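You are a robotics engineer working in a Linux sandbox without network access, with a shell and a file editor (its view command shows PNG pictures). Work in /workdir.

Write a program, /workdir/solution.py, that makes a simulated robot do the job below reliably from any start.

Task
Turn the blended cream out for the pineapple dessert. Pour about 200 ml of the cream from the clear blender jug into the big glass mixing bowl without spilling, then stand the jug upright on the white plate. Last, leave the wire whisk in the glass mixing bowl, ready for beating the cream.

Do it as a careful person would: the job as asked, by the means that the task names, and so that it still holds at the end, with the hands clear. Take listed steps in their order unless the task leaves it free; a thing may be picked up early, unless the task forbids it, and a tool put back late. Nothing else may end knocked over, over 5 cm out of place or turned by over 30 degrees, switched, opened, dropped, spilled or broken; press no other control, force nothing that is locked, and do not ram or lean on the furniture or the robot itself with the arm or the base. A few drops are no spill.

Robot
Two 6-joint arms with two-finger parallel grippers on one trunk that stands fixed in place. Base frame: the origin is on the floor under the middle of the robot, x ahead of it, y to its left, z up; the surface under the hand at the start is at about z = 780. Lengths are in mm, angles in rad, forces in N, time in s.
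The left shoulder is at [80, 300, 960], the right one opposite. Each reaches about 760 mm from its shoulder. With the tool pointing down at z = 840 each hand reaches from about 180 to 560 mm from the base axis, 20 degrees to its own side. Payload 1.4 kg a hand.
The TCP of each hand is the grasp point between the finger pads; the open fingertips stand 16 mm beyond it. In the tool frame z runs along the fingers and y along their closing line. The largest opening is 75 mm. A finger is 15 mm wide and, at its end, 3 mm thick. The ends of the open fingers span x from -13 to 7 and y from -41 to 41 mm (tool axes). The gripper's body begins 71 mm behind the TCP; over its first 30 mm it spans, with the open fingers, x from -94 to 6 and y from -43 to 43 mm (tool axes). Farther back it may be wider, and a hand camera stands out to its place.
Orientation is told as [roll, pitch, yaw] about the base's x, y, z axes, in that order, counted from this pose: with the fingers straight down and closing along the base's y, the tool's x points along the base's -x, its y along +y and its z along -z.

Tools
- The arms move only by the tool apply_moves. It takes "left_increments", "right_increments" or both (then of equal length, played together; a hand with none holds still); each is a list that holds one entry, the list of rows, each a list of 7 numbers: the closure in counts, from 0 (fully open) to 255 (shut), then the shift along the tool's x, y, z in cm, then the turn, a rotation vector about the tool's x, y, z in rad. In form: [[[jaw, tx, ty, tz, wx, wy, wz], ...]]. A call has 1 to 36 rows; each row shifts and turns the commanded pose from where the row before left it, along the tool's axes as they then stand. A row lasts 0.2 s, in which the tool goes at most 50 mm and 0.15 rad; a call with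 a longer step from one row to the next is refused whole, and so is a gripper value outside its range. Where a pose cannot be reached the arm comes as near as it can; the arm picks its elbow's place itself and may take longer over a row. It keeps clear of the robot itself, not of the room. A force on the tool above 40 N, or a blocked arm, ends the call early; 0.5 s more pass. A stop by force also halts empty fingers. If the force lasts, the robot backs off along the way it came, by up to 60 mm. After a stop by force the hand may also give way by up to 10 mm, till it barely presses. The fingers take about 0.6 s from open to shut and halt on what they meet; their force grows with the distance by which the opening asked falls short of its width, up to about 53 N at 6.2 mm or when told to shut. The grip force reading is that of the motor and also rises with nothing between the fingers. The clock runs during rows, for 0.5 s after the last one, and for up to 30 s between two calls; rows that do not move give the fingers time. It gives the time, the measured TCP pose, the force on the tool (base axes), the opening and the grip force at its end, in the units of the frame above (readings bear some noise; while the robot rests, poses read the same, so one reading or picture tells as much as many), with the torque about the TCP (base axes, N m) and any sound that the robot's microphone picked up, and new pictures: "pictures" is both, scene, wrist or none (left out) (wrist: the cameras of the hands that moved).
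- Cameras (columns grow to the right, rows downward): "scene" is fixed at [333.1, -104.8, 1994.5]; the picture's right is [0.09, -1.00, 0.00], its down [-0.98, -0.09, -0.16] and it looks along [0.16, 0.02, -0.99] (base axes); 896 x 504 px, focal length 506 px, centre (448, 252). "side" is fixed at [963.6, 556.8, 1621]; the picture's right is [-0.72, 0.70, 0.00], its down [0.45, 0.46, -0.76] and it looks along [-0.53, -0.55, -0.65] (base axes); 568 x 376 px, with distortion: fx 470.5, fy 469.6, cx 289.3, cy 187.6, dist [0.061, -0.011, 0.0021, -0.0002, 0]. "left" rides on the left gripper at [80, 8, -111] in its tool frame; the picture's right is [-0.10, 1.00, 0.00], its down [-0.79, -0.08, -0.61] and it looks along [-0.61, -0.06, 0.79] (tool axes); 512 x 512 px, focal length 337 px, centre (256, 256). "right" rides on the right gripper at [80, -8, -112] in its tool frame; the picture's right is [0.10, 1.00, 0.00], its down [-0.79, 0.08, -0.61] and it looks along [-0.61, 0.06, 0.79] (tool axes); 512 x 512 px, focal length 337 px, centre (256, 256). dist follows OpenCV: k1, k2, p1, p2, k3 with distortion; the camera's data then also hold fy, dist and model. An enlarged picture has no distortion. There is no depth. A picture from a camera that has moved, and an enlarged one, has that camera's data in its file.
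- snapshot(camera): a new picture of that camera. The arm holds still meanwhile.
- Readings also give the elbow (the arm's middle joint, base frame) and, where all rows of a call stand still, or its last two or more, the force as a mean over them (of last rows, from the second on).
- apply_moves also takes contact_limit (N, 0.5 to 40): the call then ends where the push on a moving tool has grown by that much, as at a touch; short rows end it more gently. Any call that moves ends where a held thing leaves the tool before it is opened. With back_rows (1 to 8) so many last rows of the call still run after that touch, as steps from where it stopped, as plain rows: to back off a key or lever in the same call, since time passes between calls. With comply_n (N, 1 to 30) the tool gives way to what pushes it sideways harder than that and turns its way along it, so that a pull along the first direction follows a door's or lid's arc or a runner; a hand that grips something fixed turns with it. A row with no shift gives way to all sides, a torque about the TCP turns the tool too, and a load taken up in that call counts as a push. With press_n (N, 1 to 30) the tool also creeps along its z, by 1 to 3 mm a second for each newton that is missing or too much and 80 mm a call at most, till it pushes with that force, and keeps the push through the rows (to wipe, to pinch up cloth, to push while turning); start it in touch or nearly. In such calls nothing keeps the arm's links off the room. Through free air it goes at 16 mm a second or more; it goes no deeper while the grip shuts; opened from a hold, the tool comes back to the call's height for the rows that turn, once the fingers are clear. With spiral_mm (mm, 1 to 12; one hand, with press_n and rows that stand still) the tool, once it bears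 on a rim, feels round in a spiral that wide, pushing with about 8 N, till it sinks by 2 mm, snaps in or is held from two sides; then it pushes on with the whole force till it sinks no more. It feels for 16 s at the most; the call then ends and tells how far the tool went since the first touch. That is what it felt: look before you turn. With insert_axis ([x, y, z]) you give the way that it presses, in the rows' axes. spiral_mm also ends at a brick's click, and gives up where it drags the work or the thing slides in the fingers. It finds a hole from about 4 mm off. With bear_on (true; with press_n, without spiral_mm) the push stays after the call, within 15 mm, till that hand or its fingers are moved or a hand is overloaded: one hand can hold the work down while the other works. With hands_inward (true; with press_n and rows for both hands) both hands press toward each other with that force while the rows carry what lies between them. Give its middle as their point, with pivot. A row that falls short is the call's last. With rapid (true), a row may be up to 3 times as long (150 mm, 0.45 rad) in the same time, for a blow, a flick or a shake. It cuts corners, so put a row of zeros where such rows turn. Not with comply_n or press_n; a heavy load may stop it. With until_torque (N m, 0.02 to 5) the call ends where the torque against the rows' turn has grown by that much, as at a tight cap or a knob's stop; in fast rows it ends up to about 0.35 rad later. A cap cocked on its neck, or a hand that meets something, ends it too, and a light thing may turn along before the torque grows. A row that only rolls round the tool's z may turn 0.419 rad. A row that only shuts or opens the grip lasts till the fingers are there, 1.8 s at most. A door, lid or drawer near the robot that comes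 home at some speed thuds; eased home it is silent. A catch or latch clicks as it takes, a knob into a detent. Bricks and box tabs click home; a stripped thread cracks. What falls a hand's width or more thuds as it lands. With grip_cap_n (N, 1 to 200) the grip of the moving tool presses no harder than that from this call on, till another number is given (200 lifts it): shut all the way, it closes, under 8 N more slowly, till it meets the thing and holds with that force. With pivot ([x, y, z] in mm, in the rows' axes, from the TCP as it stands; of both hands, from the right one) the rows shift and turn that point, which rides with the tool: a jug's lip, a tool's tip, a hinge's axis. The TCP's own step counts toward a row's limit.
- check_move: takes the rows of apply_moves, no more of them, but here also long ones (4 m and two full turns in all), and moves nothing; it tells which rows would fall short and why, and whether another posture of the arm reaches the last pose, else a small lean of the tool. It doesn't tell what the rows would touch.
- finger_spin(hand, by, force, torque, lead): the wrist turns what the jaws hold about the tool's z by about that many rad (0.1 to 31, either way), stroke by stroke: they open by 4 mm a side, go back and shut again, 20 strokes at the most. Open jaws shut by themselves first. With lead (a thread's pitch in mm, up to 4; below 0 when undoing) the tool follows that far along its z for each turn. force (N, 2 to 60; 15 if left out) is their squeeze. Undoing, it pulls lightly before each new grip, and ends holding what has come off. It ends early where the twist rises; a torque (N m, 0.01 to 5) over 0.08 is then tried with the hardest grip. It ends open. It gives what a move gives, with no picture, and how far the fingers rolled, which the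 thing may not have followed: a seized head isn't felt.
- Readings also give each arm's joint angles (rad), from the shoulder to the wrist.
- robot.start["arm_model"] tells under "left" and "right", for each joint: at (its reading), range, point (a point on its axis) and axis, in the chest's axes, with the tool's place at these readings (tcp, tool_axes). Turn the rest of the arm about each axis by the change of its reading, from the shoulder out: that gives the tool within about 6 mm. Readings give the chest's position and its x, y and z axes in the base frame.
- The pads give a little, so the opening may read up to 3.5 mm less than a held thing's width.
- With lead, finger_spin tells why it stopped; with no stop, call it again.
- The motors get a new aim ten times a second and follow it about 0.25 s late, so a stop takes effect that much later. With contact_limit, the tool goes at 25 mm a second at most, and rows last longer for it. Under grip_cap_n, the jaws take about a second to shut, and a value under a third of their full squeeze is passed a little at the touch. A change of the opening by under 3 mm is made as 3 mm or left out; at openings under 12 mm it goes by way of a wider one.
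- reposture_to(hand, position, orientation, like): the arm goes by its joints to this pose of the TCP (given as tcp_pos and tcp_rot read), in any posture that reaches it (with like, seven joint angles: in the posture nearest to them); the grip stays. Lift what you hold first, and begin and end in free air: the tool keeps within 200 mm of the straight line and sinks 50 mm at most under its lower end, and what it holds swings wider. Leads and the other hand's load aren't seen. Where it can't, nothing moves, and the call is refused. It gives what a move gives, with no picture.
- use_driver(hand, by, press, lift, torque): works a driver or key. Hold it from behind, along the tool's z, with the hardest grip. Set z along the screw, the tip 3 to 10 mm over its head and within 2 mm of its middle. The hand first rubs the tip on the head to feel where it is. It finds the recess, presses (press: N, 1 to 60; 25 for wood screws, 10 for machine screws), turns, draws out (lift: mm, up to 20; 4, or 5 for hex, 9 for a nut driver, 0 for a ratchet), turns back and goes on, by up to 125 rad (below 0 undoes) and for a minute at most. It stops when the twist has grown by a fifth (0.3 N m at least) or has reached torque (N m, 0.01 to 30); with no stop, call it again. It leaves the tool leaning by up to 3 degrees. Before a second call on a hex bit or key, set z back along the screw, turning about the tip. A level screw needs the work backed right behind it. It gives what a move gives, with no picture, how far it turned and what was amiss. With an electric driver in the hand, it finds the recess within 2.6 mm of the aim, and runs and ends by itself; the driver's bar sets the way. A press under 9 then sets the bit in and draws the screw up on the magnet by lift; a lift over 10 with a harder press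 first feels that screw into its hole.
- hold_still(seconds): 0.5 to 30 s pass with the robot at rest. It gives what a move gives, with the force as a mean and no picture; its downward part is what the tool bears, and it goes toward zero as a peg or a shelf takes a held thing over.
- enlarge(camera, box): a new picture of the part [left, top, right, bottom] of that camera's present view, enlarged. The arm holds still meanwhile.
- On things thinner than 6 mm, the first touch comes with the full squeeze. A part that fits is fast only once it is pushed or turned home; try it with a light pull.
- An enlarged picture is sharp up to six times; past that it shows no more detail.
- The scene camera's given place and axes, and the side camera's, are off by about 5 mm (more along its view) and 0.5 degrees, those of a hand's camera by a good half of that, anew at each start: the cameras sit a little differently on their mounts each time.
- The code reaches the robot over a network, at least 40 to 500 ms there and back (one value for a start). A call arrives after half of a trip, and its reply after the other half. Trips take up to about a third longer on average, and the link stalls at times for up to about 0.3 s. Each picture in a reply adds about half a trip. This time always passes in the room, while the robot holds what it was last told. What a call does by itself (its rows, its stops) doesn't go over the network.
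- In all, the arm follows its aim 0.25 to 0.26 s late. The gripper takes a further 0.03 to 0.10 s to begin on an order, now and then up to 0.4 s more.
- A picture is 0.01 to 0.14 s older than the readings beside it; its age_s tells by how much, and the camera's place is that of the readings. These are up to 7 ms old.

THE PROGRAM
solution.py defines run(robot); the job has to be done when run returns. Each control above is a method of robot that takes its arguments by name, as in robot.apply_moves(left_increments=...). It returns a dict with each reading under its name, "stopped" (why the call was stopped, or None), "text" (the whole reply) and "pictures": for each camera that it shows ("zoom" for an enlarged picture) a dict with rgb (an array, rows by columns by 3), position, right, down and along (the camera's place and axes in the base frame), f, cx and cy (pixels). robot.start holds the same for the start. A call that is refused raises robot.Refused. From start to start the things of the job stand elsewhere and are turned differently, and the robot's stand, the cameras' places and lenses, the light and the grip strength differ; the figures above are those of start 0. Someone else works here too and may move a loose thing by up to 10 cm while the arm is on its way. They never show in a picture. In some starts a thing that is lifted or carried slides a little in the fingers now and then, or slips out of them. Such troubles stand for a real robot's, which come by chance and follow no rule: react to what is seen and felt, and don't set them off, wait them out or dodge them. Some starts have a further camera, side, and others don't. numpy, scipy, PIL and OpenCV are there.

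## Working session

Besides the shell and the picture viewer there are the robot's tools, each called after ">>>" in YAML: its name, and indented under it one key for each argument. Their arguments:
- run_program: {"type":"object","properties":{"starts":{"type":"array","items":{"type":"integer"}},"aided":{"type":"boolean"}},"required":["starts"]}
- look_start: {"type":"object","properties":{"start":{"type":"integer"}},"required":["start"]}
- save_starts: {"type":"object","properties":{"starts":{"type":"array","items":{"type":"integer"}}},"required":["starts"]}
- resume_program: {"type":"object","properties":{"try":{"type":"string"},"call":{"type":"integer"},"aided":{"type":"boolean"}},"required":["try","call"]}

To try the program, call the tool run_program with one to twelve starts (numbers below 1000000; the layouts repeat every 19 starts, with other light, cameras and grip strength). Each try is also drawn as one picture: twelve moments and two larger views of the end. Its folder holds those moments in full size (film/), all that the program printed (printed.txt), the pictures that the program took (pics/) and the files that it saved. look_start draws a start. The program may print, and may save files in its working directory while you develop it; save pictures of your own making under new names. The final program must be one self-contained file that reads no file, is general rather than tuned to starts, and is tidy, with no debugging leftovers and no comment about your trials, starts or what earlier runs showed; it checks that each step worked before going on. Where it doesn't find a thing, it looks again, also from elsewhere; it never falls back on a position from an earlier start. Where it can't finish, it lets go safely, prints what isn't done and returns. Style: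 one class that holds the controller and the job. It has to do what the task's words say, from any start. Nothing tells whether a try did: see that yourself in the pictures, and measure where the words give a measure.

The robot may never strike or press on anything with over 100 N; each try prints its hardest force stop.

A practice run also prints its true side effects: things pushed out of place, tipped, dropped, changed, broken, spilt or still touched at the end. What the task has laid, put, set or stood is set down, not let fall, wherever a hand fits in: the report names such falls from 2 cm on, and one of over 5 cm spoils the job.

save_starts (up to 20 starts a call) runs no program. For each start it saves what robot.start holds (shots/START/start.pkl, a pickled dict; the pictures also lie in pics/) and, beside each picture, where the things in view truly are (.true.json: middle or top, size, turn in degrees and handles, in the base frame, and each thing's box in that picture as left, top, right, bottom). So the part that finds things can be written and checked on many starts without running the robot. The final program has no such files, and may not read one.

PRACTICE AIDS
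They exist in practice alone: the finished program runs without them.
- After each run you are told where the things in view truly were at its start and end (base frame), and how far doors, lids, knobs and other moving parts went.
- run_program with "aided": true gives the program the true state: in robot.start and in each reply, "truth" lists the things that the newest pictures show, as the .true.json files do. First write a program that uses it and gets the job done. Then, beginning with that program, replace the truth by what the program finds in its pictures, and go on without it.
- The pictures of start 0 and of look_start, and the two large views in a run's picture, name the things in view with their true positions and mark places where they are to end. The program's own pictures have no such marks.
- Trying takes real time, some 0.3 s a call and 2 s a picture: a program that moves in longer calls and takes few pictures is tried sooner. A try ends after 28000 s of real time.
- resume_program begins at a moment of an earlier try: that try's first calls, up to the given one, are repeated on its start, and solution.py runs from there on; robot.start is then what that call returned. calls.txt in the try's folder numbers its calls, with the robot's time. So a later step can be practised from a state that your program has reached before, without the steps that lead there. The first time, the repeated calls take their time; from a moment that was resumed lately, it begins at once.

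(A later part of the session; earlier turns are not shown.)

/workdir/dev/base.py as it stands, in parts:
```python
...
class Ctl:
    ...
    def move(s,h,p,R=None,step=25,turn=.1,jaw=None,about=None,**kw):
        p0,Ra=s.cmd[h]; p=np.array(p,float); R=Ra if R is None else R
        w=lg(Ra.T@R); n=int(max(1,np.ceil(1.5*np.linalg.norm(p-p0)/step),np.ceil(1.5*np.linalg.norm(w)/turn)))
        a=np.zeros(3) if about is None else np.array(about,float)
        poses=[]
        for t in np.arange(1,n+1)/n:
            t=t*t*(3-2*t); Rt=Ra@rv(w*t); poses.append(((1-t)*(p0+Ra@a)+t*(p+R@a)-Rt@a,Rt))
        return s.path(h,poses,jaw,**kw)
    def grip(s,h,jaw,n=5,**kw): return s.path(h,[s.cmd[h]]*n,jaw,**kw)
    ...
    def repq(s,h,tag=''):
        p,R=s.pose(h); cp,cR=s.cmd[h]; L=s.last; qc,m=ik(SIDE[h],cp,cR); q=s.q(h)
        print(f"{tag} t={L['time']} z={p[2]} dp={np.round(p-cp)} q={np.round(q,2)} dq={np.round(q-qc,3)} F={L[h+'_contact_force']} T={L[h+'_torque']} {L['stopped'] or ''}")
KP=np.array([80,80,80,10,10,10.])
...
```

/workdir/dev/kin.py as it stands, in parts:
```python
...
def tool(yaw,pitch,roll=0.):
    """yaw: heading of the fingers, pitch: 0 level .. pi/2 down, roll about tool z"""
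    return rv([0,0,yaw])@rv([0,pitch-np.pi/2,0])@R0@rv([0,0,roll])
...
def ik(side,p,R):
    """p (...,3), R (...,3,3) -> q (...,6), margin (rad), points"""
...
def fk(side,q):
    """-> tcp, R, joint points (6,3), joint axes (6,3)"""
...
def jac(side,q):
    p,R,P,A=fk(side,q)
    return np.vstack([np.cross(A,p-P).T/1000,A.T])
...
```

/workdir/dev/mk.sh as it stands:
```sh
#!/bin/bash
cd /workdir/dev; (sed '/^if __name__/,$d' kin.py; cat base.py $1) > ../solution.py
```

```bash
cd /workdir/runs/; for d in $(ls -d */ | tail -1); do echo $d; cut -c1-170 ${d}log.txt; done
```

```text
013_start16/
far t=11.7 z=795.3 dp=[14. -5. 34.] q=[-0.4   1.09  0.9   1.07 -0.   -0.  ] dq=[ 0.002 -0.062 -0.025  0.013 -0.    -0.003] F=[-3.5, 3.8, 9.6] T=[-0.05, -0.03, 0.01] 
far t=15.1 z=794.5 dp=[21. -8. 45.] q=[-0.4   1.09  0.91  1.06  0.   -0.  ] dq=[ 0.002 -0.088 -0.026  0.011  0.002 -0.003] F=[-3.6, 2.2, 13.6] T=[-0.03, -0.01, -0.02] 
far t=18.2 z=794.0 dp=[ 26. -10.  54.] q=[-0.4   1.09  0.89  1.07  0.   -0.  ] dq=[ 0.002 -0.099 -0.046  0.023  0.002 -0.003] F=[-0.4, 0.2, 16.1] T=[0.0, 0.06, -0.01] 
far t=21.3 z=793.6 dp=[ 31. -11.  63.] q=[-0.4   1.09  0.91  1.06  0.   -0.  ] dq=[ 0.002 -0.12  -0.043  0.018  0.002 -0.003] F=[-1.2, 1.2, 18.6] T=[0.01, -0.05, -0.01] 
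far t=24.4 z=793.1 dp=[ 36. -14.  71.] q=[-0.4   1.1   0.89  1.07  0.   -0.  ] dq=[ 0.002 -0.13  -0.063  0.03   0.004 -0.002] F=[-2.1, -0.1, 21.2] T=[-0.03, -0.02, 0.04] 
far t=27.6 z=792.3 dp=[ 41. -16.  79.] q=[-0.4   1.1   0.9   1.07  0.   -0.  ] dq=[ 0.004 -0.147 -0.071  0.034  0.002 -0.002] F=[-1.7, 0.2, 24.7] T=[0.01, 0.02, -0.01] 
far t=30.7 z=790.8 dp=[ 46. -18.  87.] q=[-0.4   1.1   0.9   1.07  0.   -0.  ] dq=[ 0.002 -0.161 -0.077  0.038  0.002 -0.003] F=[2.5, -0.3, 27.2] T=[0.04, 0.07, 0.0] 
j4 t=40.5 z=794.9 dp=[ 26. -10.  35.] q=[-0.4   0.91  1.34  0.29  0.   -0.  ] dq=[ 0.    -0.048 -0.016 -0.057  0.004 -0.002] F=[-3.3, 2.4, 6.9] T=[-0.02, -0.11, -0.02] 
j4 t=44.1 z=794.1 dp=[ 40. -16.  50.] q=[-0.4   0.91  1.33  0.3   0.    0.  ] dq=[ 0.002 -0.065 -0.032 -0.083  0.004 -0.   ] F=[0.9, -0.5, 9.9] T=[-0.01, 0.04, 0.01] 
j4 t=47.6 z=793.3 dp=[ 55. -21.  64.] q=[-0.4   0.91  1.33  0.3   0.    0.  ] dq=[ 0.002 -0.086 -0.044 -0.112  0.004  0.   ] F=[-1.5, 0.6, 11.3] T=[0.0, -0.04, 0.0] 
j4 t=51.0 z=792.6 dp=[ 64. -26.  73.] q=[-0.4   0.91  1.34  0.3   0.    0.  ] dq=[ 0.002 -0.099 -0.051 -0.132  0.002 -0.   ] F=[1.0, -0.9, 14.3] T=[0.03, -0.04, -0.02] 
j4 t=54.3 z=791.6 dp=[ 74. -30.  80.] q=[-0.4   0.91  1.33  0.31  0.    0.  ] dq=[ 0.002 -0.109 -0.062 -0.145  0.004  0.   ] F=[-1.8, 1.3, 15.5] T=[-0.02, -0.15, 0.02] 
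STOP stopped in row 3 (right hand): the arm was blocked (hand on something outside); the commanded pose is now the measured one
j4 t=56.3 z=797.6 dp=[0. 0. 0.] q=[-0.4   0.9   1.34  0.28  0.    0.  ] dq=[-0.001 -0.002  0.002 -0.002  0.     0.001] F=[0.6, 0.1, 0.3] T=[-0.08, -0.12, -0.03] stopped i
```

```bash
cd /workdir/dev && cat > e9.py <<'EOF'
def run(robot):
    c=Ctl(robot); h='right'
    c.grip(h,255,3)
    def ramp(tag,p,R,seq):
        q,m=ik(-1,np.array(p,float),R)
        c.move(h,c.cmd[h][0]*[1,1,0]+[0,0,920]); c.move(h,np.array(p)*[1,1,0]+[0,0,920],R); c.move(h,p,R)
        for dq in seq:
            ok=c.move(h,*fk(-1,q+dq)[:2],step=10,turn=.05) and c.grip(h,255,4)
            c.repq(h,f'{tag}')
            if not ok: break
    e=np.array([np.cos(.4),-np.sin(.4),0]); b=np.array([60,-300,794])
    p=b+480*e; R=tool(-.4,np.radians(85)); J=jac(-1,ik(-1,p,R)[0])
    ramp('far',p,R,[-F*J[2]/KP*[1,1,1,.5,1,1] for F in (14,20,23,26,29,32,35)])
    p=b+560*e; R=tool(-.4,np.radians(55)); J=jac(-1,ik(-1,p,R)[0])
    ramp('j4',p,R,[-F*J[2]/KP for F in (6,9,12,14,16,17,18,19,20)])
    ramp('j4only',p,R,[np.array([0,.05,.03,d,0,0]) for d in (.08,.1,.12,.14,.16,.18,.2,.22,.24,.26)])
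EOF
./mk.sh e9.py
```

```text
(no output)
```

>>> run_program:
  starts: [3]

```text
start 3: the program ran to its end; ended at 94 s after 60 calls; force stops 0; side effects: none; picture: runs/014_start3/film.png
truly, at the start (base frame, mm): blender jug middle [618.0, -21.0, 891.0], turned -1.0 degrees; glass mixing bowl middle [627.0, -265.0, 830.0], turned -2.0 degrees; side plate middle [533.0, 309.0, 790.0], turned -178.0 degrees; whisk middle [441.0, -139.0, 807.0], turned -98.0 degrees; filler cap middle [765.0, 450.0, 801.0], turned -70.0 degrees; blender lid middle [765.0, 450.0, 792.0], turned -70.0 degrees; drinking glass middle [808.0, -240.0, 826.0], turned -90.0 degrees; teaspoon middle [792.0, 174.0, 834.0], turned -75.0 degrees; small black cup middle [798.0, 145.0, 808.0], turned -90.0 degrees
truly, at the end (base frame, mm): blender jug middle [618.0, -21.0, 891.0], turned -1.0 degrees; glass mixing bowl middle [627.0, -265.0, 830.0], turned -2.0 degrees; side plate middle [533.0, 309.0, 790.0], turned -178.0 degrees; whisk middle [441.0, -139.0, 807.0], turned -98.0 degrees; drinking glass middle [808.0, -240.0, 826.0], turned -90.0 degrees; filler cap middle [765.0, 450.0, 801.0], turned -70.0 degrees; blender lid middle [765.0, 450.0, 792.0], turned -70.0 degrees; teaspoon middle [792.0, 174.0, 834.0], turned -75.0 degrees; small black cup middle [798.0, 145.0, 808.0], turned -90.0 degrees; blue bowl middle [958.0, -273.0, 811.0], turned -90.0 degrees
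```

```bash
cd /workdir/runs/; for d in $(ls -d */ | tail -1); do echo $d; cut -c1-170 ${d}log.txt; done
```

```text
014_start3/
SHORT right hand out of reach, approached as far as the arm can row 12 (row 12: joint 4 at its end (1 is at the shoulder); short by 12.0 mm and 0.017 rad)
far t=12.3 z=793.9 dp=[15.  4. 45.] q=[-0.38  1.03  1.01  1.01 -0.   -0.01] dq=[ 0.021 -0.143  0.082 -0.045 -0.    -0.009] F=[-2.4, 0.3, 13.8] T=[-0.01, 0.13, 0.02] 
far t=15.3 z=792.4 dp=[26. -1. 62.] q=[-0.38  1.03  1.01  1.   -0.   -0.01] dq=[ 0.021 -0.174  0.065 -0.04  -0.    -0.007] F=[2.8, -1.1, 19.5] T=[0.04, 0.29, 0.01] 
far t=17.9 z=791.8 dp=[31. -3. 70.] q=[-0.38  1.04  1.    1.01 -0.   -0.01] dq=[ 0.021 -0.186  0.048 -0.031 -0.002 -0.007] F=[-0.9, -0.9, 21.9] T=[0.06, 0.24, 0.0] 
far t=20.6 z=789.9 dp=[35. -5. 77.] q=[-0.38  1.04  1.01  1.01 -0.   -0.01] dq=[ 0.021 -0.201  0.046 -0.027 -0.002 -0.007] F=[0.7, 0.4, 24.6] T=[0.09, 0.22, 0.0] 
far t=23.4 z=789.1 dp=[41. -8. 85.] q=[-0.38  1.04  1.01  1.01 -0.   -0.01] dq=[ 0.02  -0.217  0.037 -0.024 -0.002 -0.007] F=[0.5, 0.3, 27.7] T=[0.04, 0.26, 0.01] 
far t=26.1 z=784.2 dp=[ 45. -10.  89.] q=[-0.38  1.05  1.01  1.01 -0.   -0.01] dq=[ 0.02  -0.226  0.032 -0.025 -0.002 -0.007] F=[0.0, -0.3, 29.2] T=[0.05, 0.24, -0.01] 
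STOP stopped in row 2 (right hand): the arm was blocked (hand on something outside); the commanded pose is now the measured one
far t=27.5 z=796.1 dp=[0. 0. 0.] q=[-0.38  1.03  1.01  1.02 -0.   -0.  ] dq=[ 0.    -0.001  0.002 -0.001 -0.001  0.   ] F=[-1.3, 1.8, 4.2] T=[0.07, 0.09, 0.0] stopped in 
j4 t=38.4 z=800.9 dp=[ 27. -12.  41.] q=[-0.4   0.9   1.32  0.31 -0.   -0.  ] dq=[-0.001 -0.053 -0.03  -0.043 -0.    -0.003] F=[-5.9, 1.9, 12.7] T=[0.04, 0.11, 0.02] 
j4 t=41.4 z=799.8 dp=[ 42. -18.  56.] q=[-0.4   0.9   1.32  0.31 -0.   -0.  ] dq=[-0.001 -0.07  -0.047 -0.069 -0.002 -0.003] F=[-6.0, 2.3, 15.4] T=[0.05, 0.07, 0.0] 
j4 t=44.4 z=799.0 dp=[ 56. -25.  70.] q=[-0.4   0.9   1.33  0.3  -0.   -0.  ] dq=[-0.003 -0.093 -0.051 -0.108 -0.    -0.005] F=[-2.1, 0.6, 18.6] T=[0.05, 0.16, -0.03] 
j4 t=47.2 z=798.2 dp=[ 66. -29.  78.] q=[-0.4   0.91  1.32  0.31 -0.   -0.  ] dq=[-0.001 -0.102 -0.067 -0.12  -0.002 -0.005] F=[-3.5, 1.3, 19.7] T=[0.07, 0.14, 0.03] 
j4 t=50.3 z=796.9 dp=[ 75. -33.  86.] q=[-0.4   0.91  1.32  0.31 -0.   -0.  ] dq=[-0.001 -0.114 -0.075 -0.138 -0.002 -0.005] F=[-1.4, 0.4, 22.4] T=[0.08, 0.15, -0.01] 
j4 t=52.9 z=795.4 dp=[ 79. -35.  88.] q=[-0.4   0.91  1.32  0.32 -0.   -0.  ] dq=[-0.001 -0.12  -0.075 -0.146 -0.002 -0.005] F=[-2.7, 0.7, 23.0] T=[0.06, 0.14, 0.0] 
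j4 t=55.5 z=794.8 dp=[ 84. -38.  92.] q=[-0.4   0.91  1.31  0.33 -0.   -0.  ] dq=[-0.003 -0.122 -0.088 -0.147 -0.002 -0.005] F=[-3.6, 1.7, 24.0] T=[0.03, 0.12, -0.01] 
j4 t=58.1 z=794.0 dp=[ 89. -40.  95.] q=[-0.4   0.91  1.32  0.32 -0.   -0.  ] dq=[-0.003 -0.129 -0.087 -0.158 -0.002 -0.005] F=[-1.5, 0.6, 25.0] T=[0.03, 0.13, 0.0] 
j4 t=60.8 z=793.7 dp=[ 94. -43.  99.] q=[-0.4   0.91  1.32  0.32 -0.   -0.  ] dq=[-0.003 -0.138 -0.088 -0.172 -0.002 -0.005] F=[-1.7, 1.5, 25.1] T=[0.02, 0.12, -0.01] 
j4only t=72.7 z=800.6 dp=[ 35. -17.  49.] q=[-0.4   0.91  1.32  0.31 -0.   -0.  ] dq=[-0.001 -0.058 -0.042 -0.06  -0.    -0.005] F=[-4.6, 2.4, 14.1] T=[0.05, 0.07, -0.01]
j4only t=75.1 z=800.6 dp=[ 39. -18.  50.] q=[-0.4   0.9   1.32  0.31 -0.   -0.  ] dq=[-0.001 -0.06  -0.042 -0.078 -0.    -0.005] F=[-4.2, 1.9, 13.0] T=[0.04, 0.11, -0.03]
j4only t=77.5 z=800.6 dp=[ 44. -20.  51.] q=[-0.4   0.9   1.32  0.31 -0.   -0.  ] dq=[-0.003 -0.06  -0.042 -0.098 -0.    -0.005] F=[0.6, 0.5, 13.4] T=[0.09, 0.14, 0.02] 
j4only t=79.9 z=800.4 dp=[ 48. -22.  52.] q=[-0.4   0.9   1.32  0.31 -0.   -0.  ] dq=[-0.003 -0.06  -0.04  -0.118 -0.    -0.005] F=[-1.5, 0.8, 13.3] T=[0.04, 0.05, -0.01]
j4only t=82.3 z=800.2 dp=[ 52. -24.  53.] q=[-0.4   0.9   1.32  0.31 -0.   -0.  ] dq=[-0.003 -0.06  -0.04  -0.138 -0.    -0.005] F=[1.8, -1.2, 13.1] T=[0.06, 0.09, 0.04] 
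j4only t=84.7 z=800.0 dp=[ 56. -25.  53.] q=[-0.4   0.9   1.32  0.31 -0.   -0.  ] dq=[-0.001 -0.062 -0.037 -0.157 -0.    -0.005] F=[0.5, 0.2, 11.7] T=[-0.03, 0.0, 0.02] 
j4only t=87.3 z=799.8 dp=[ 60. -27.  54.] q=[-0.4   0.9   1.32  0.31 -0.   -0.  ] dq=[-0.003 -0.062 -0.039 -0.175 -0.    -0.005] F=[2.2, -1.3, 12.1] T=[0.01, 0.07, 0.05] 
j4only t=89.7 z=799.6 dp=[ 64. -29.  54.] q=[-0.4   0.9   1.32  0.32 -0.   -0.  ] dq=[-0.003 -0.06  -0.042 -0.188 -0.    -0.005] F=[-1.0, -0.1, 10.5] T=[-0.03, -0.04, -0.
j4only t=92.1 z=799.6 dp=[ 68. -30.  55.] q=[-0.4   0.9   1.32  0.32 -0.   -0.  ] dq=[-0.001 -0.06  -0.04  -0.21  -0.002 -0.005] F=[4.8, -1.4, 11.6] T=[0.05, -0.02, 0.01]
STOP stopped in row 1 (right hand): the arm was blocked (hand on something outside); the commanded pose is now the measured one
j4only t=93.5 z=807.0 dp=[0. 0. 0.] q=[-0.4   0.9   1.31  0.29  0.   -0.  ] dq=[ 0.001 -0.    -0.001 -0.    -0.     0.   ] F=[0.4, 0.7, 1.0] T=[-0.03, -0.09, -0.01] stopp
```

```bash
cd /workdir; ls; ls dev runs; cat dev/kin.py; cat dev/base.py; cat dev/mk.sh
```

```text
dev
pics
runs
shots
solution.py
start0
dev:
base.py
e1.py
e2.py
e3.py
e4.py
e5.py
e6.py
e7.py
e8.py
e9.py
kin.py
mk.sh
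util.py
v.py

runs:
002_start1
004_start1
005_start3
006_start3
007_start3
007_start5
008_start16
009_start16
010_start16
011_start16
012_start16
013_start16
014_start3
import numpy as np
from scipy.spatial.transform import Rotation as Rot
R0=np.diag([-1.,1.,-1.])
UP=np.array([0,0,1.])
def rv(v): return Rot.from_rotvec(v).as_matrix()
def lg(R): return Rot.from_matrix(R).as_rotvec()
def from_rpy(r): return Rot.from_euler('xyz',r).as_matrix()@R0
def to_rpy(R): return Rot.from_matrix(R@R0).as_euler('xyz')
def tool(yaw,pitch,roll=0.):
    """yaw: heading of the fingers, pitch: 0 level .. pi/2 down, roll about tool z"""
    return rv([0,0,yaw])@rv([0,pitch-np.pi/2,0])@R0@rv([0,0,roll])
LO=np.array([-2.583,-1.536,.035,-1.536,-1.536,-2.059]); HI=np.array([2.583,2.059,3.054,1.536,1.536,2.059])
L1,L2,BEND,L3,TZ,TX=264.,252.2,.2402,74.,166.3,44.
def ik(side,p,R):
    """p (...,3), R (...,3,3) -> q (...,6), margin (rad), points"""
    base=np.array([60.,300.*side,960.])
    x,z=R[...,:,0],R[...,:,2]
    W=p-TZ*z-TX*x-base
    q1=np.arctan2(W[...,1],W[...,0])
    e=np.stack([np.cos(q1),np.sin(q1),0*q1],-1); n=np.stack([-np.sin(q1),np.cos(q1),0*q1],-1)
    q5=np.arcsin(np.clip((z*n).sum(-1),-1,1))
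    phi=np.arctan2((z*e).sum(-1),z[...,2])
    phi=np.where(phi<-np.pi/2,phi+2*np.pi,phi)
    a5=np.cos(phi)[...,None]*e-np.sin(phi)[...,None]*UP
    q6=np.arctan2((np.cross(a5,x)*z).sum(-1),(a5*x).sum(-1))
    r=np.hypot(W[...,0],W[...,1])-20-L3*np.sin(phi); h=W[...,2]-L3*np.cos(phi)
    D=np.hypot(r,h)
    c=(D*D-L1*L1-L2*L2)/(2*L1*L2)
    b=np.arccos(np.clip(c,-1,1))
    q2=np.arctan2(r,h)-np.arctan2(L2*np.sin(b),L1+L2*np.cos(b))
    q3=b+BEND; q4=phi-q2-q3
    q=np.stack([q1,q2,q3,q4,q5,q6],-1)
    m=np.minimum(np.minimum(q-LO,HI-q).min(-1),(L1+L2-D)/100)
    return q,m
def fk(side,q):
    """-> tcp, R, joint points (6,3), joint axes (6,3)"""
    q1,q2,q3,q4,q5,q6=q
    e=np.array([np.cos(q1),np.sin(q1),0]); n=np.array([-np.sin(q1),np.cos(q1),0])
    d=lambda a: np.sin(a)*e+np.cos(a)*UP
    b=np.array([60.,300.*side,960.]); p2=b+20*e; p3=p2+L1*d(q2); p4=p3+L2*d(q2+q3-BEND); phi=q2+q3+q4
    W=p4+L3*d(phi); a5=d(phi+np.pi/2); z=d(phi)*np.cos(q5)+n*np.sin(q5); x=rv(z*q6)@a5
    R=np.stack([x,np.cross(z,x),z],1)
    return W+TZ*z+TX*x,R,np.array([b,p2,p3,p4,W,W]),np.array([UP,n,n,n,-a5,z])
def jac(side,q):
    p,R,P,A=fk(side,q)
    return np.vstack([np.cross(A,p-P).T/1000,A.T])
if __name__=='__main__':
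    import pickle
    for i in (0,16,17):
        s=pickle.load(open(f'/workdir/shots/{i}/start.pkl','rb'))
        for h,sd in(('left',1),('right',-1)):
            print(np.round(ik(sd,np.array(s[h+'_tcp_pos']),from_rpy(s[h+'_tcp_rot']))[0],3),s[h+'_joint angles'])
    print(np.round(tool(0,0),2),np.round(tool(0,np.pi/2),2))
SIDE={'left':1,'right':-1}
class Ctl:
    def __init__(s,robot):
        s.robot=robot; s.last=robot.start
        s.cmd={h:s.pose(h) for h in SIDE}; s.jaw={h:0 for h in SIDE}
    def pose(s,h): return np.array(s.last[h+'_tcp_pos']),from_rpy(s.last[h+'_tcp_rot'])
    def tr(s):
        return {t['name']:t for t in s.last.get('truth',[])}
    def rep(s,h,tag=''):
        p,R=s.pose(h); cp,cR=s.cmd[h]; L=s.last
        print(f"{tag} t={L['time']} p={p} dp={np.round(p-cp,1)} dR={np.round(np.degrees(lg(R@cR.T)),1)} F={L.get(h+'_mean force',L[h+'_contact_force'])} T={L[h+'_torque']} gap={L[h+'_finger_gap']} g={L[h+'_grasp_force']} stop={L['stopped']}", {k:v for k,v in L.items() if k not in ('text','pictures','truth','time','stopped','arm_model') and not k.startswith(('left_','right_','chest')) and 'joints allow' not in k})
    def path(s,h,poses,jaw=None,**kw):
        if jaw is not None: s.jaw[h]=jaw
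        for k in range(0,len(poses),36):
            rows=[]; p,R=s.cmd[h]
            for p2,R2 in poses[k:k+36]:
                rows.append([s.jaw[h],*map(float,R.T@(p2-p)/10),*map(float,lg(R.T@R2))]); p,R=p2,R2
            s.last=s.robot.apply_moves(**{h+'_increments':[rows]},**{'pictures':'none',**kw}); s.cmd[h]=(p,R)
            for k_,v_ in s.last.items():
                if 'reach' in k_ or 'short' in k_: print('SHORT',k_,v_)
            if s.last['stopped']:
                print('STOP',s.last['stopped']); s.cmd[h]=s.pose(h); return False
        return True
    def move(s,h,p,R=None,step=25,turn=.1,jaw=None,about=None,**kw):
        p0,Ra=s.cmd[h]; p=np.array(p,float); R=Ra if R is None else R
        w=lg(Ra.T@R); n=int(max(1,np.ceil(1.5*np.linalg.norm(p-p0)/step),np.ceil(1.5*np.linalg.norm(w)/turn)))
        a=np.zeros(3) if about is None else np.array(about,float)
        poses=[]
        for t in np.arange(1,n+1)/n:
            t=t*t*(3-2*t); Rt=Ra@rv(w*t); poses.append(((1-t)*(p0+Ra@a)+t*(p+R@a)-Rt@a,Rt))
        return s.path(h,poses,jaw,**kw)
    def grip(s,h,jaw,n=5,**kw): return s.path(h,[s.cmd[h]]*n,jaw,**kw)
    def goto(s,h,p,R):
        s.last=s.robot.reposture_to(hand=h,position=[float(v) for v in p],orientation=[float(v) for v in to_rpy(R)]); s.cmd[h]=(np.array(p,float),R)
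    def snap(s,c):
        r=s.robot.snapshot(camera=c); return r
    def zoom(s,cam,P,rad):
        p=s.robot.start['pictures'][cam]
        c=np.array(P)-p['position']
        z=c@p['along']; u=p['cx']+p['f']*(c@p['right'])/z; v=p['cy']+p['f']*(c@p['down'])/z
        h=p['f']*rad/z; H,W=p['rgb'].shape[:2]
        return s.robot.enlarge(camera=cam,box=[int(max(0,u-h)),int(max(0,v-h)),int(min(W,u+h)),int(min(H,v+h))])
    def jug(s,r):
        for t in r.get('truth',[]):
            if t['name']=='blender jug': print('   JUG',t['centre'],t['yaw'],t['tilt'],t['foot_top_z'],t['handles'],{k:v for k,v in t.items() if k not in('name','centre','yaw','tilt','foot_top_z','handles','size')})
    def servo(s,h,p,R,n=3,gain=1.,about=None,**kw):
        """move so that the measured pose becomes p,R, keeping the present sag as an offset"""
        for k in range(n):
            mp,mR=s.pose(h); cp,cR=s.cmd[h]
            dp=np.array(p)-mp; w=lg(R@mR.T)
            if k and np.linalg.norm(dp)<3 and np.linalg.norm(w)<.012: break
            g=1 if k==0 else gain
            if not s.move(h,cp+g*dp,rv(g*w)@cR,about=about,**kw): return False
        return True
    def q(s,h):
        j=s.last[h+'_joint angles']; sd=SIDE[h]
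        return np.array([-sd*j[0],j[1],j[3],j[4],sd*(j[5]-np.pi/2),-sd*j[6]])
    def repq(s,h,tag=''):
        p,R=s.pose(h); cp,cR=s.cmd[h]; L=s.last; qc,m=ik(SIDE[h],cp,cR); q=s.q(h)
        print(f"{tag} t={L['time']} z={p[2]} dp={np.round(p-cp)} q={np.round(q,2)} dq={np.round(q-qc,3)} F={L[h+'_contact_force']} T={L[h+'_torque']} {L['stopped'] or ''}")
KP=np.array([80,80,80,10,10,10.])
def loaded(side,p,R,com,W):
    q,m=ik(side,p,R); F=np.array([0,0,W]); tau=jac(side,q).T@np.r_[F,np.cross(R@com/1000,F)]
    return fk(side,q+tau/KP)[:2]
import builtins
_log=open('log.txt','w')
def print(*a,**k): builtins.print(*a,file=_log,flush=True)
#!/bin/bash
cd /workdir/dev; (sed '/^if __name__/,$d' kin.py; cat base.py $1) > ../solution.py
```

```bash
cd /workdir; cat dev/util.py; cat dev/e9.py; cat dev/v.py; cat shots/0/pics/000_scene.true.json | head -150
```

```text
import json, pickle, numpy as np, cv2
from PIL import Image
def load(path):
    c=json.load(open(path+'.json'))
    for k in ('position','right','down','along','dist'):
        if k in c: c[k]=np.array(c[k],float)
    c['rgb']=np.array(Image.open(path+'.png').convert('RGB'))
    return c
def proj(c,P):
    d=np.asarray(P,float)-c['position']
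    z=d@c['along']; x=d@c['right']/z; y=d@c['down']/z
    if 'dist' in c and c['dist'] is not None:
        k1,k2,p1,p2,k3=c['dist']; r2=x*x+y*y; g=1+k1*r2+k2*r2*r2+k3*r2**3
        x,y=x*g+2*p1*x*y+p2*(r2+2*x*x), y*g+p1*(r2+2*y*y)+2*p2*x*y
    return np.stack([c['cx']+c['f']*x-.5,c['cy']+c.get('fy',c['f'])*y-.5],-1)
def rectify(c,o,ex,ey,xr,yr,s=4,grid=10):
    xs=np.arange(xr[0],xr[1],1/s); ys=np.arange(yr[1],yr[0],-1/s)
    P=np.asarray(o)+xs[None,:,None]*np.asarray(ex)+ys[:,None,None]*np.asarray(ey)
    uv=proj(c,P).astype(np.float32)
    im=cv2.remap(c['rgb'],uv[...,0],uv[...,1],cv2.INTER_CUBIC)
    if grid:
        ov=im.copy()
        for x in range(int(np.ceil(xr[0]/grid))*grid,xr[1],grid):
            u=int((x-xr[0])*s); cv2.line(ov,(u,0),(u,im.shape[0]),(255,0,0) if x%50==0 else (0,255,255),1)
        for y in range(int(np.ceil(yr[0]/grid))*grid,yr[1],grid):
            v=int((yr[1]-y)*s); cv2.line(ov,(0,v),(im.shape[1],v),(255,0,0) if y%50==0 else (0,255,255),1)
        im=cv2.addWeighted(im,.75,ov,.25,0)
        for x in range(int(np.ceil(xr[0]/50))*50,xr[1],50): cv2.putText(im,str(x),(int((x-xr[0])*s),12),0,.45,(255,0,0),1)
        for y in range(int(np.ceil(yr[0]/50))*50,yr[1],50): cv2.putText(im,str(y),(0,int((yr[1]-y)*s)),0,.45,(255,0,0),1)
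    return im
def save(im,p='/tmp/a.png'): Image.fromarray(np.ascontiguousarray(im)).save(p)
def truth(i):
    out={}
    for cam in ('side','scene'):
        try: out.update({t['name']:t for t in json.load(open(f'/workdir/shots/{i%19}/pics/000_{cam}.true.json'))['things']})
        except FileNotFoundError: pass
    return out
def sheet(ims,cols,w=None,p='/tmp/a.png'):
    ims=[np.array(Image.open(i).convert('RGB')) if isinstance(i,str) else i for i in ims]
    if w: ims=[cv2.resize(i,(w,int(round(i.shape[0]*w/i.shape[1]))),interpolation=cv2.INTER_AREA) for i in ims]
    H=max(i.shape[0] for i in ims); W=max(i.shape[1] for i in ims); rows=-(-len(ims)//cols)
    out=np.zeros((H*rows,W*cols,3),np.uint8)
    for k,i in enumerate(ims): out[k//cols*H:k//cols*H+i.shape[0],k%cols*W:k%cols*W+i.shape[1]]=i
    save(out,p)
def run(robot):
    c=Ctl(robot); h='right'
    c.grip(h,255,3)
    def ramp(tag,p,R,seq):
        q,m=ik(-1,np.array(p,float),R)
        c.move(h,c.cmd[h][0]*[1,1,0]+[0,0,920]); c.move(h,np.array(p)*[1,1,0]+[0,0,920],R); c.move(h,p,R)
        for dq in seq:
            ok=c.move(h,*fk(-1,q+dq)[:2],step=10,turn=.05) and c.grip(h,255,4)
            c.repq(h,f'{tag}')
            if not ok: break
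    e=np.array([np.cos(.4),-np.sin(.4),0]); b=np.array([60,-300,794])
    p=b+480*e; R=tool(-.4,np.radians(85)); J=jac(-1,ik(-1,p,R)[0])
    ramp('far',p,R,[-F*J[2]/KP*[1,1,1,.5,1,1] for F in (14,20,23,26,29,32,35)])
    p=b+560*e; R=tool(-.4,np.radians(55)); J=jac(-1,ik(-1,p,R)[0])
    ramp('j4',p,R,[-F*J[2]/KP for F in (6,9,12,14,16,17,18,19,20)])
    ramp('j4only',p,R,[np.array([0,.05,.03,d,0,0]) for d in (.08,.1,.12,.14,.16,.18,.2,.22,.24,.26)])
import sys,glob
from util import *
a=[]
for d in sorted(glob.glob('../runs/*'))[-int(sys.argv[1]):]:
    d+='/pics/'
    L=sorted(glob.glob(d+'*left.png')+glob.glob(d+'*right.png'))[2:]; Z=sorted(glob.glob(d+'*zoom.png'))
    a+=[np.array(Image.open(f)) for f in (L[0],L[-1])]+[np.array(Image.open(f))[:,190:702] for f in (Z[0],Z[-1])]
sheet(a,4,w=448)
{"time_s": 0.0, "things": [{"name": "blender jug", "centre": [615.0, -49.0, 891.0], "size": [207.0, 150.0, 221.0], "yaw": -38.0, "tilt": 0, "foot_top_z": [780.0, 1001.0], "handles": [[543.0, 7.0, 935.0]], "box": [402, 153, 480, 241]}, {"name": "glass mixing bowl", "centre": [581.0, -351.0, 830.0], "size": [230.0, 230.0, 101.0], "yaw": 175.0, "tilt": 0, "foot_top_z": [780.0, 881.0], "box": [516, 187, 623, 289]}, {"name": "side plate", "centre": [468.0, 302.0, 790.0], "size": [200.0, 197.0, 20.0], "yaw": 151.0, "tilt": 0, "foot_top_z": [780.0, 800.0], "box": [251, 224, 326, 307]}, {"name": "whisk", "centre": [372.0, -78.0, 807.0], "size": [289.0, 56.0, 53.0], "yaw": -91.0, "tilt": 0, "foot_top_z": [780.0, 833.0], "handles": [[371.0, 2.0, 794.0]], "box": [378, 312, 501, 337]}, {"name": "filler cap", "centre": [715.0, 450.0, 801.0], "size": [74.0, 74.0, 41.0], "yaw": -70.0, "tilt": 0, "foot_top_z": [781.0, 822.0], "box": [226, 146, 257, 176]}, {"name": "blender lid", "centre": [715.0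, 450.0, 792.0], "size": [158.0, 154.0, 24.0], "yaw": -70.0, "tilt": 0, "foot_top_z": [780.0, 803.0], "box": [208, 129, 273, 191]}, {"name": "drinking glass", "centre": [758.0, -240.0, 826.0], "size": [79.0, 79.0, 92.0], "yaw": -90.0, "tilt": 0, "foot_top_z": [780.0, 872.0], "box": [506, 143, 543, 185]}, {"name": "teaspoon", "centre": [742.0, 174.0, 834.0], "size": [140.0, 29.0, 14.0], "yaw": -75.0, "tilt": 45, "foot_top_z": [778.0, 889.0], "handles": [[738.0, 187.0, 847.0]], "box": [324, 150, 364, 162]}, {"name": "small black cup", "centre": [748.0, 145.0, 808.0], "size": [69.0, 69.0, 56.0], "yaw": -90.0, "tilt": 0, "foot_top_z": [780.0, 836.0], "box": [348, 140, 378, 171]}, {"name": "blender speed dial", "centre": [757.0, -41.0, 857.0], "handles": [[749.0, -41.0, 857.0]], "moves": "turns", "axis": [1.0, 0.0, 0.0], "pivot": [765.0, -41.0, 857.0], "now": 0.0, "shut_open": [0.0, 135.0], "box": [431, 147, 450, 155]}, {"name": "pulse button", "centre": [763.0, -46.0, 818.0], "handles": [[760.0, -46.0, 818.0]], "moves": "slides", "axis": [1.0, 0.0, 0.0], "now": -0.0, "shut_open": [0.0, 3.0]}]}
```

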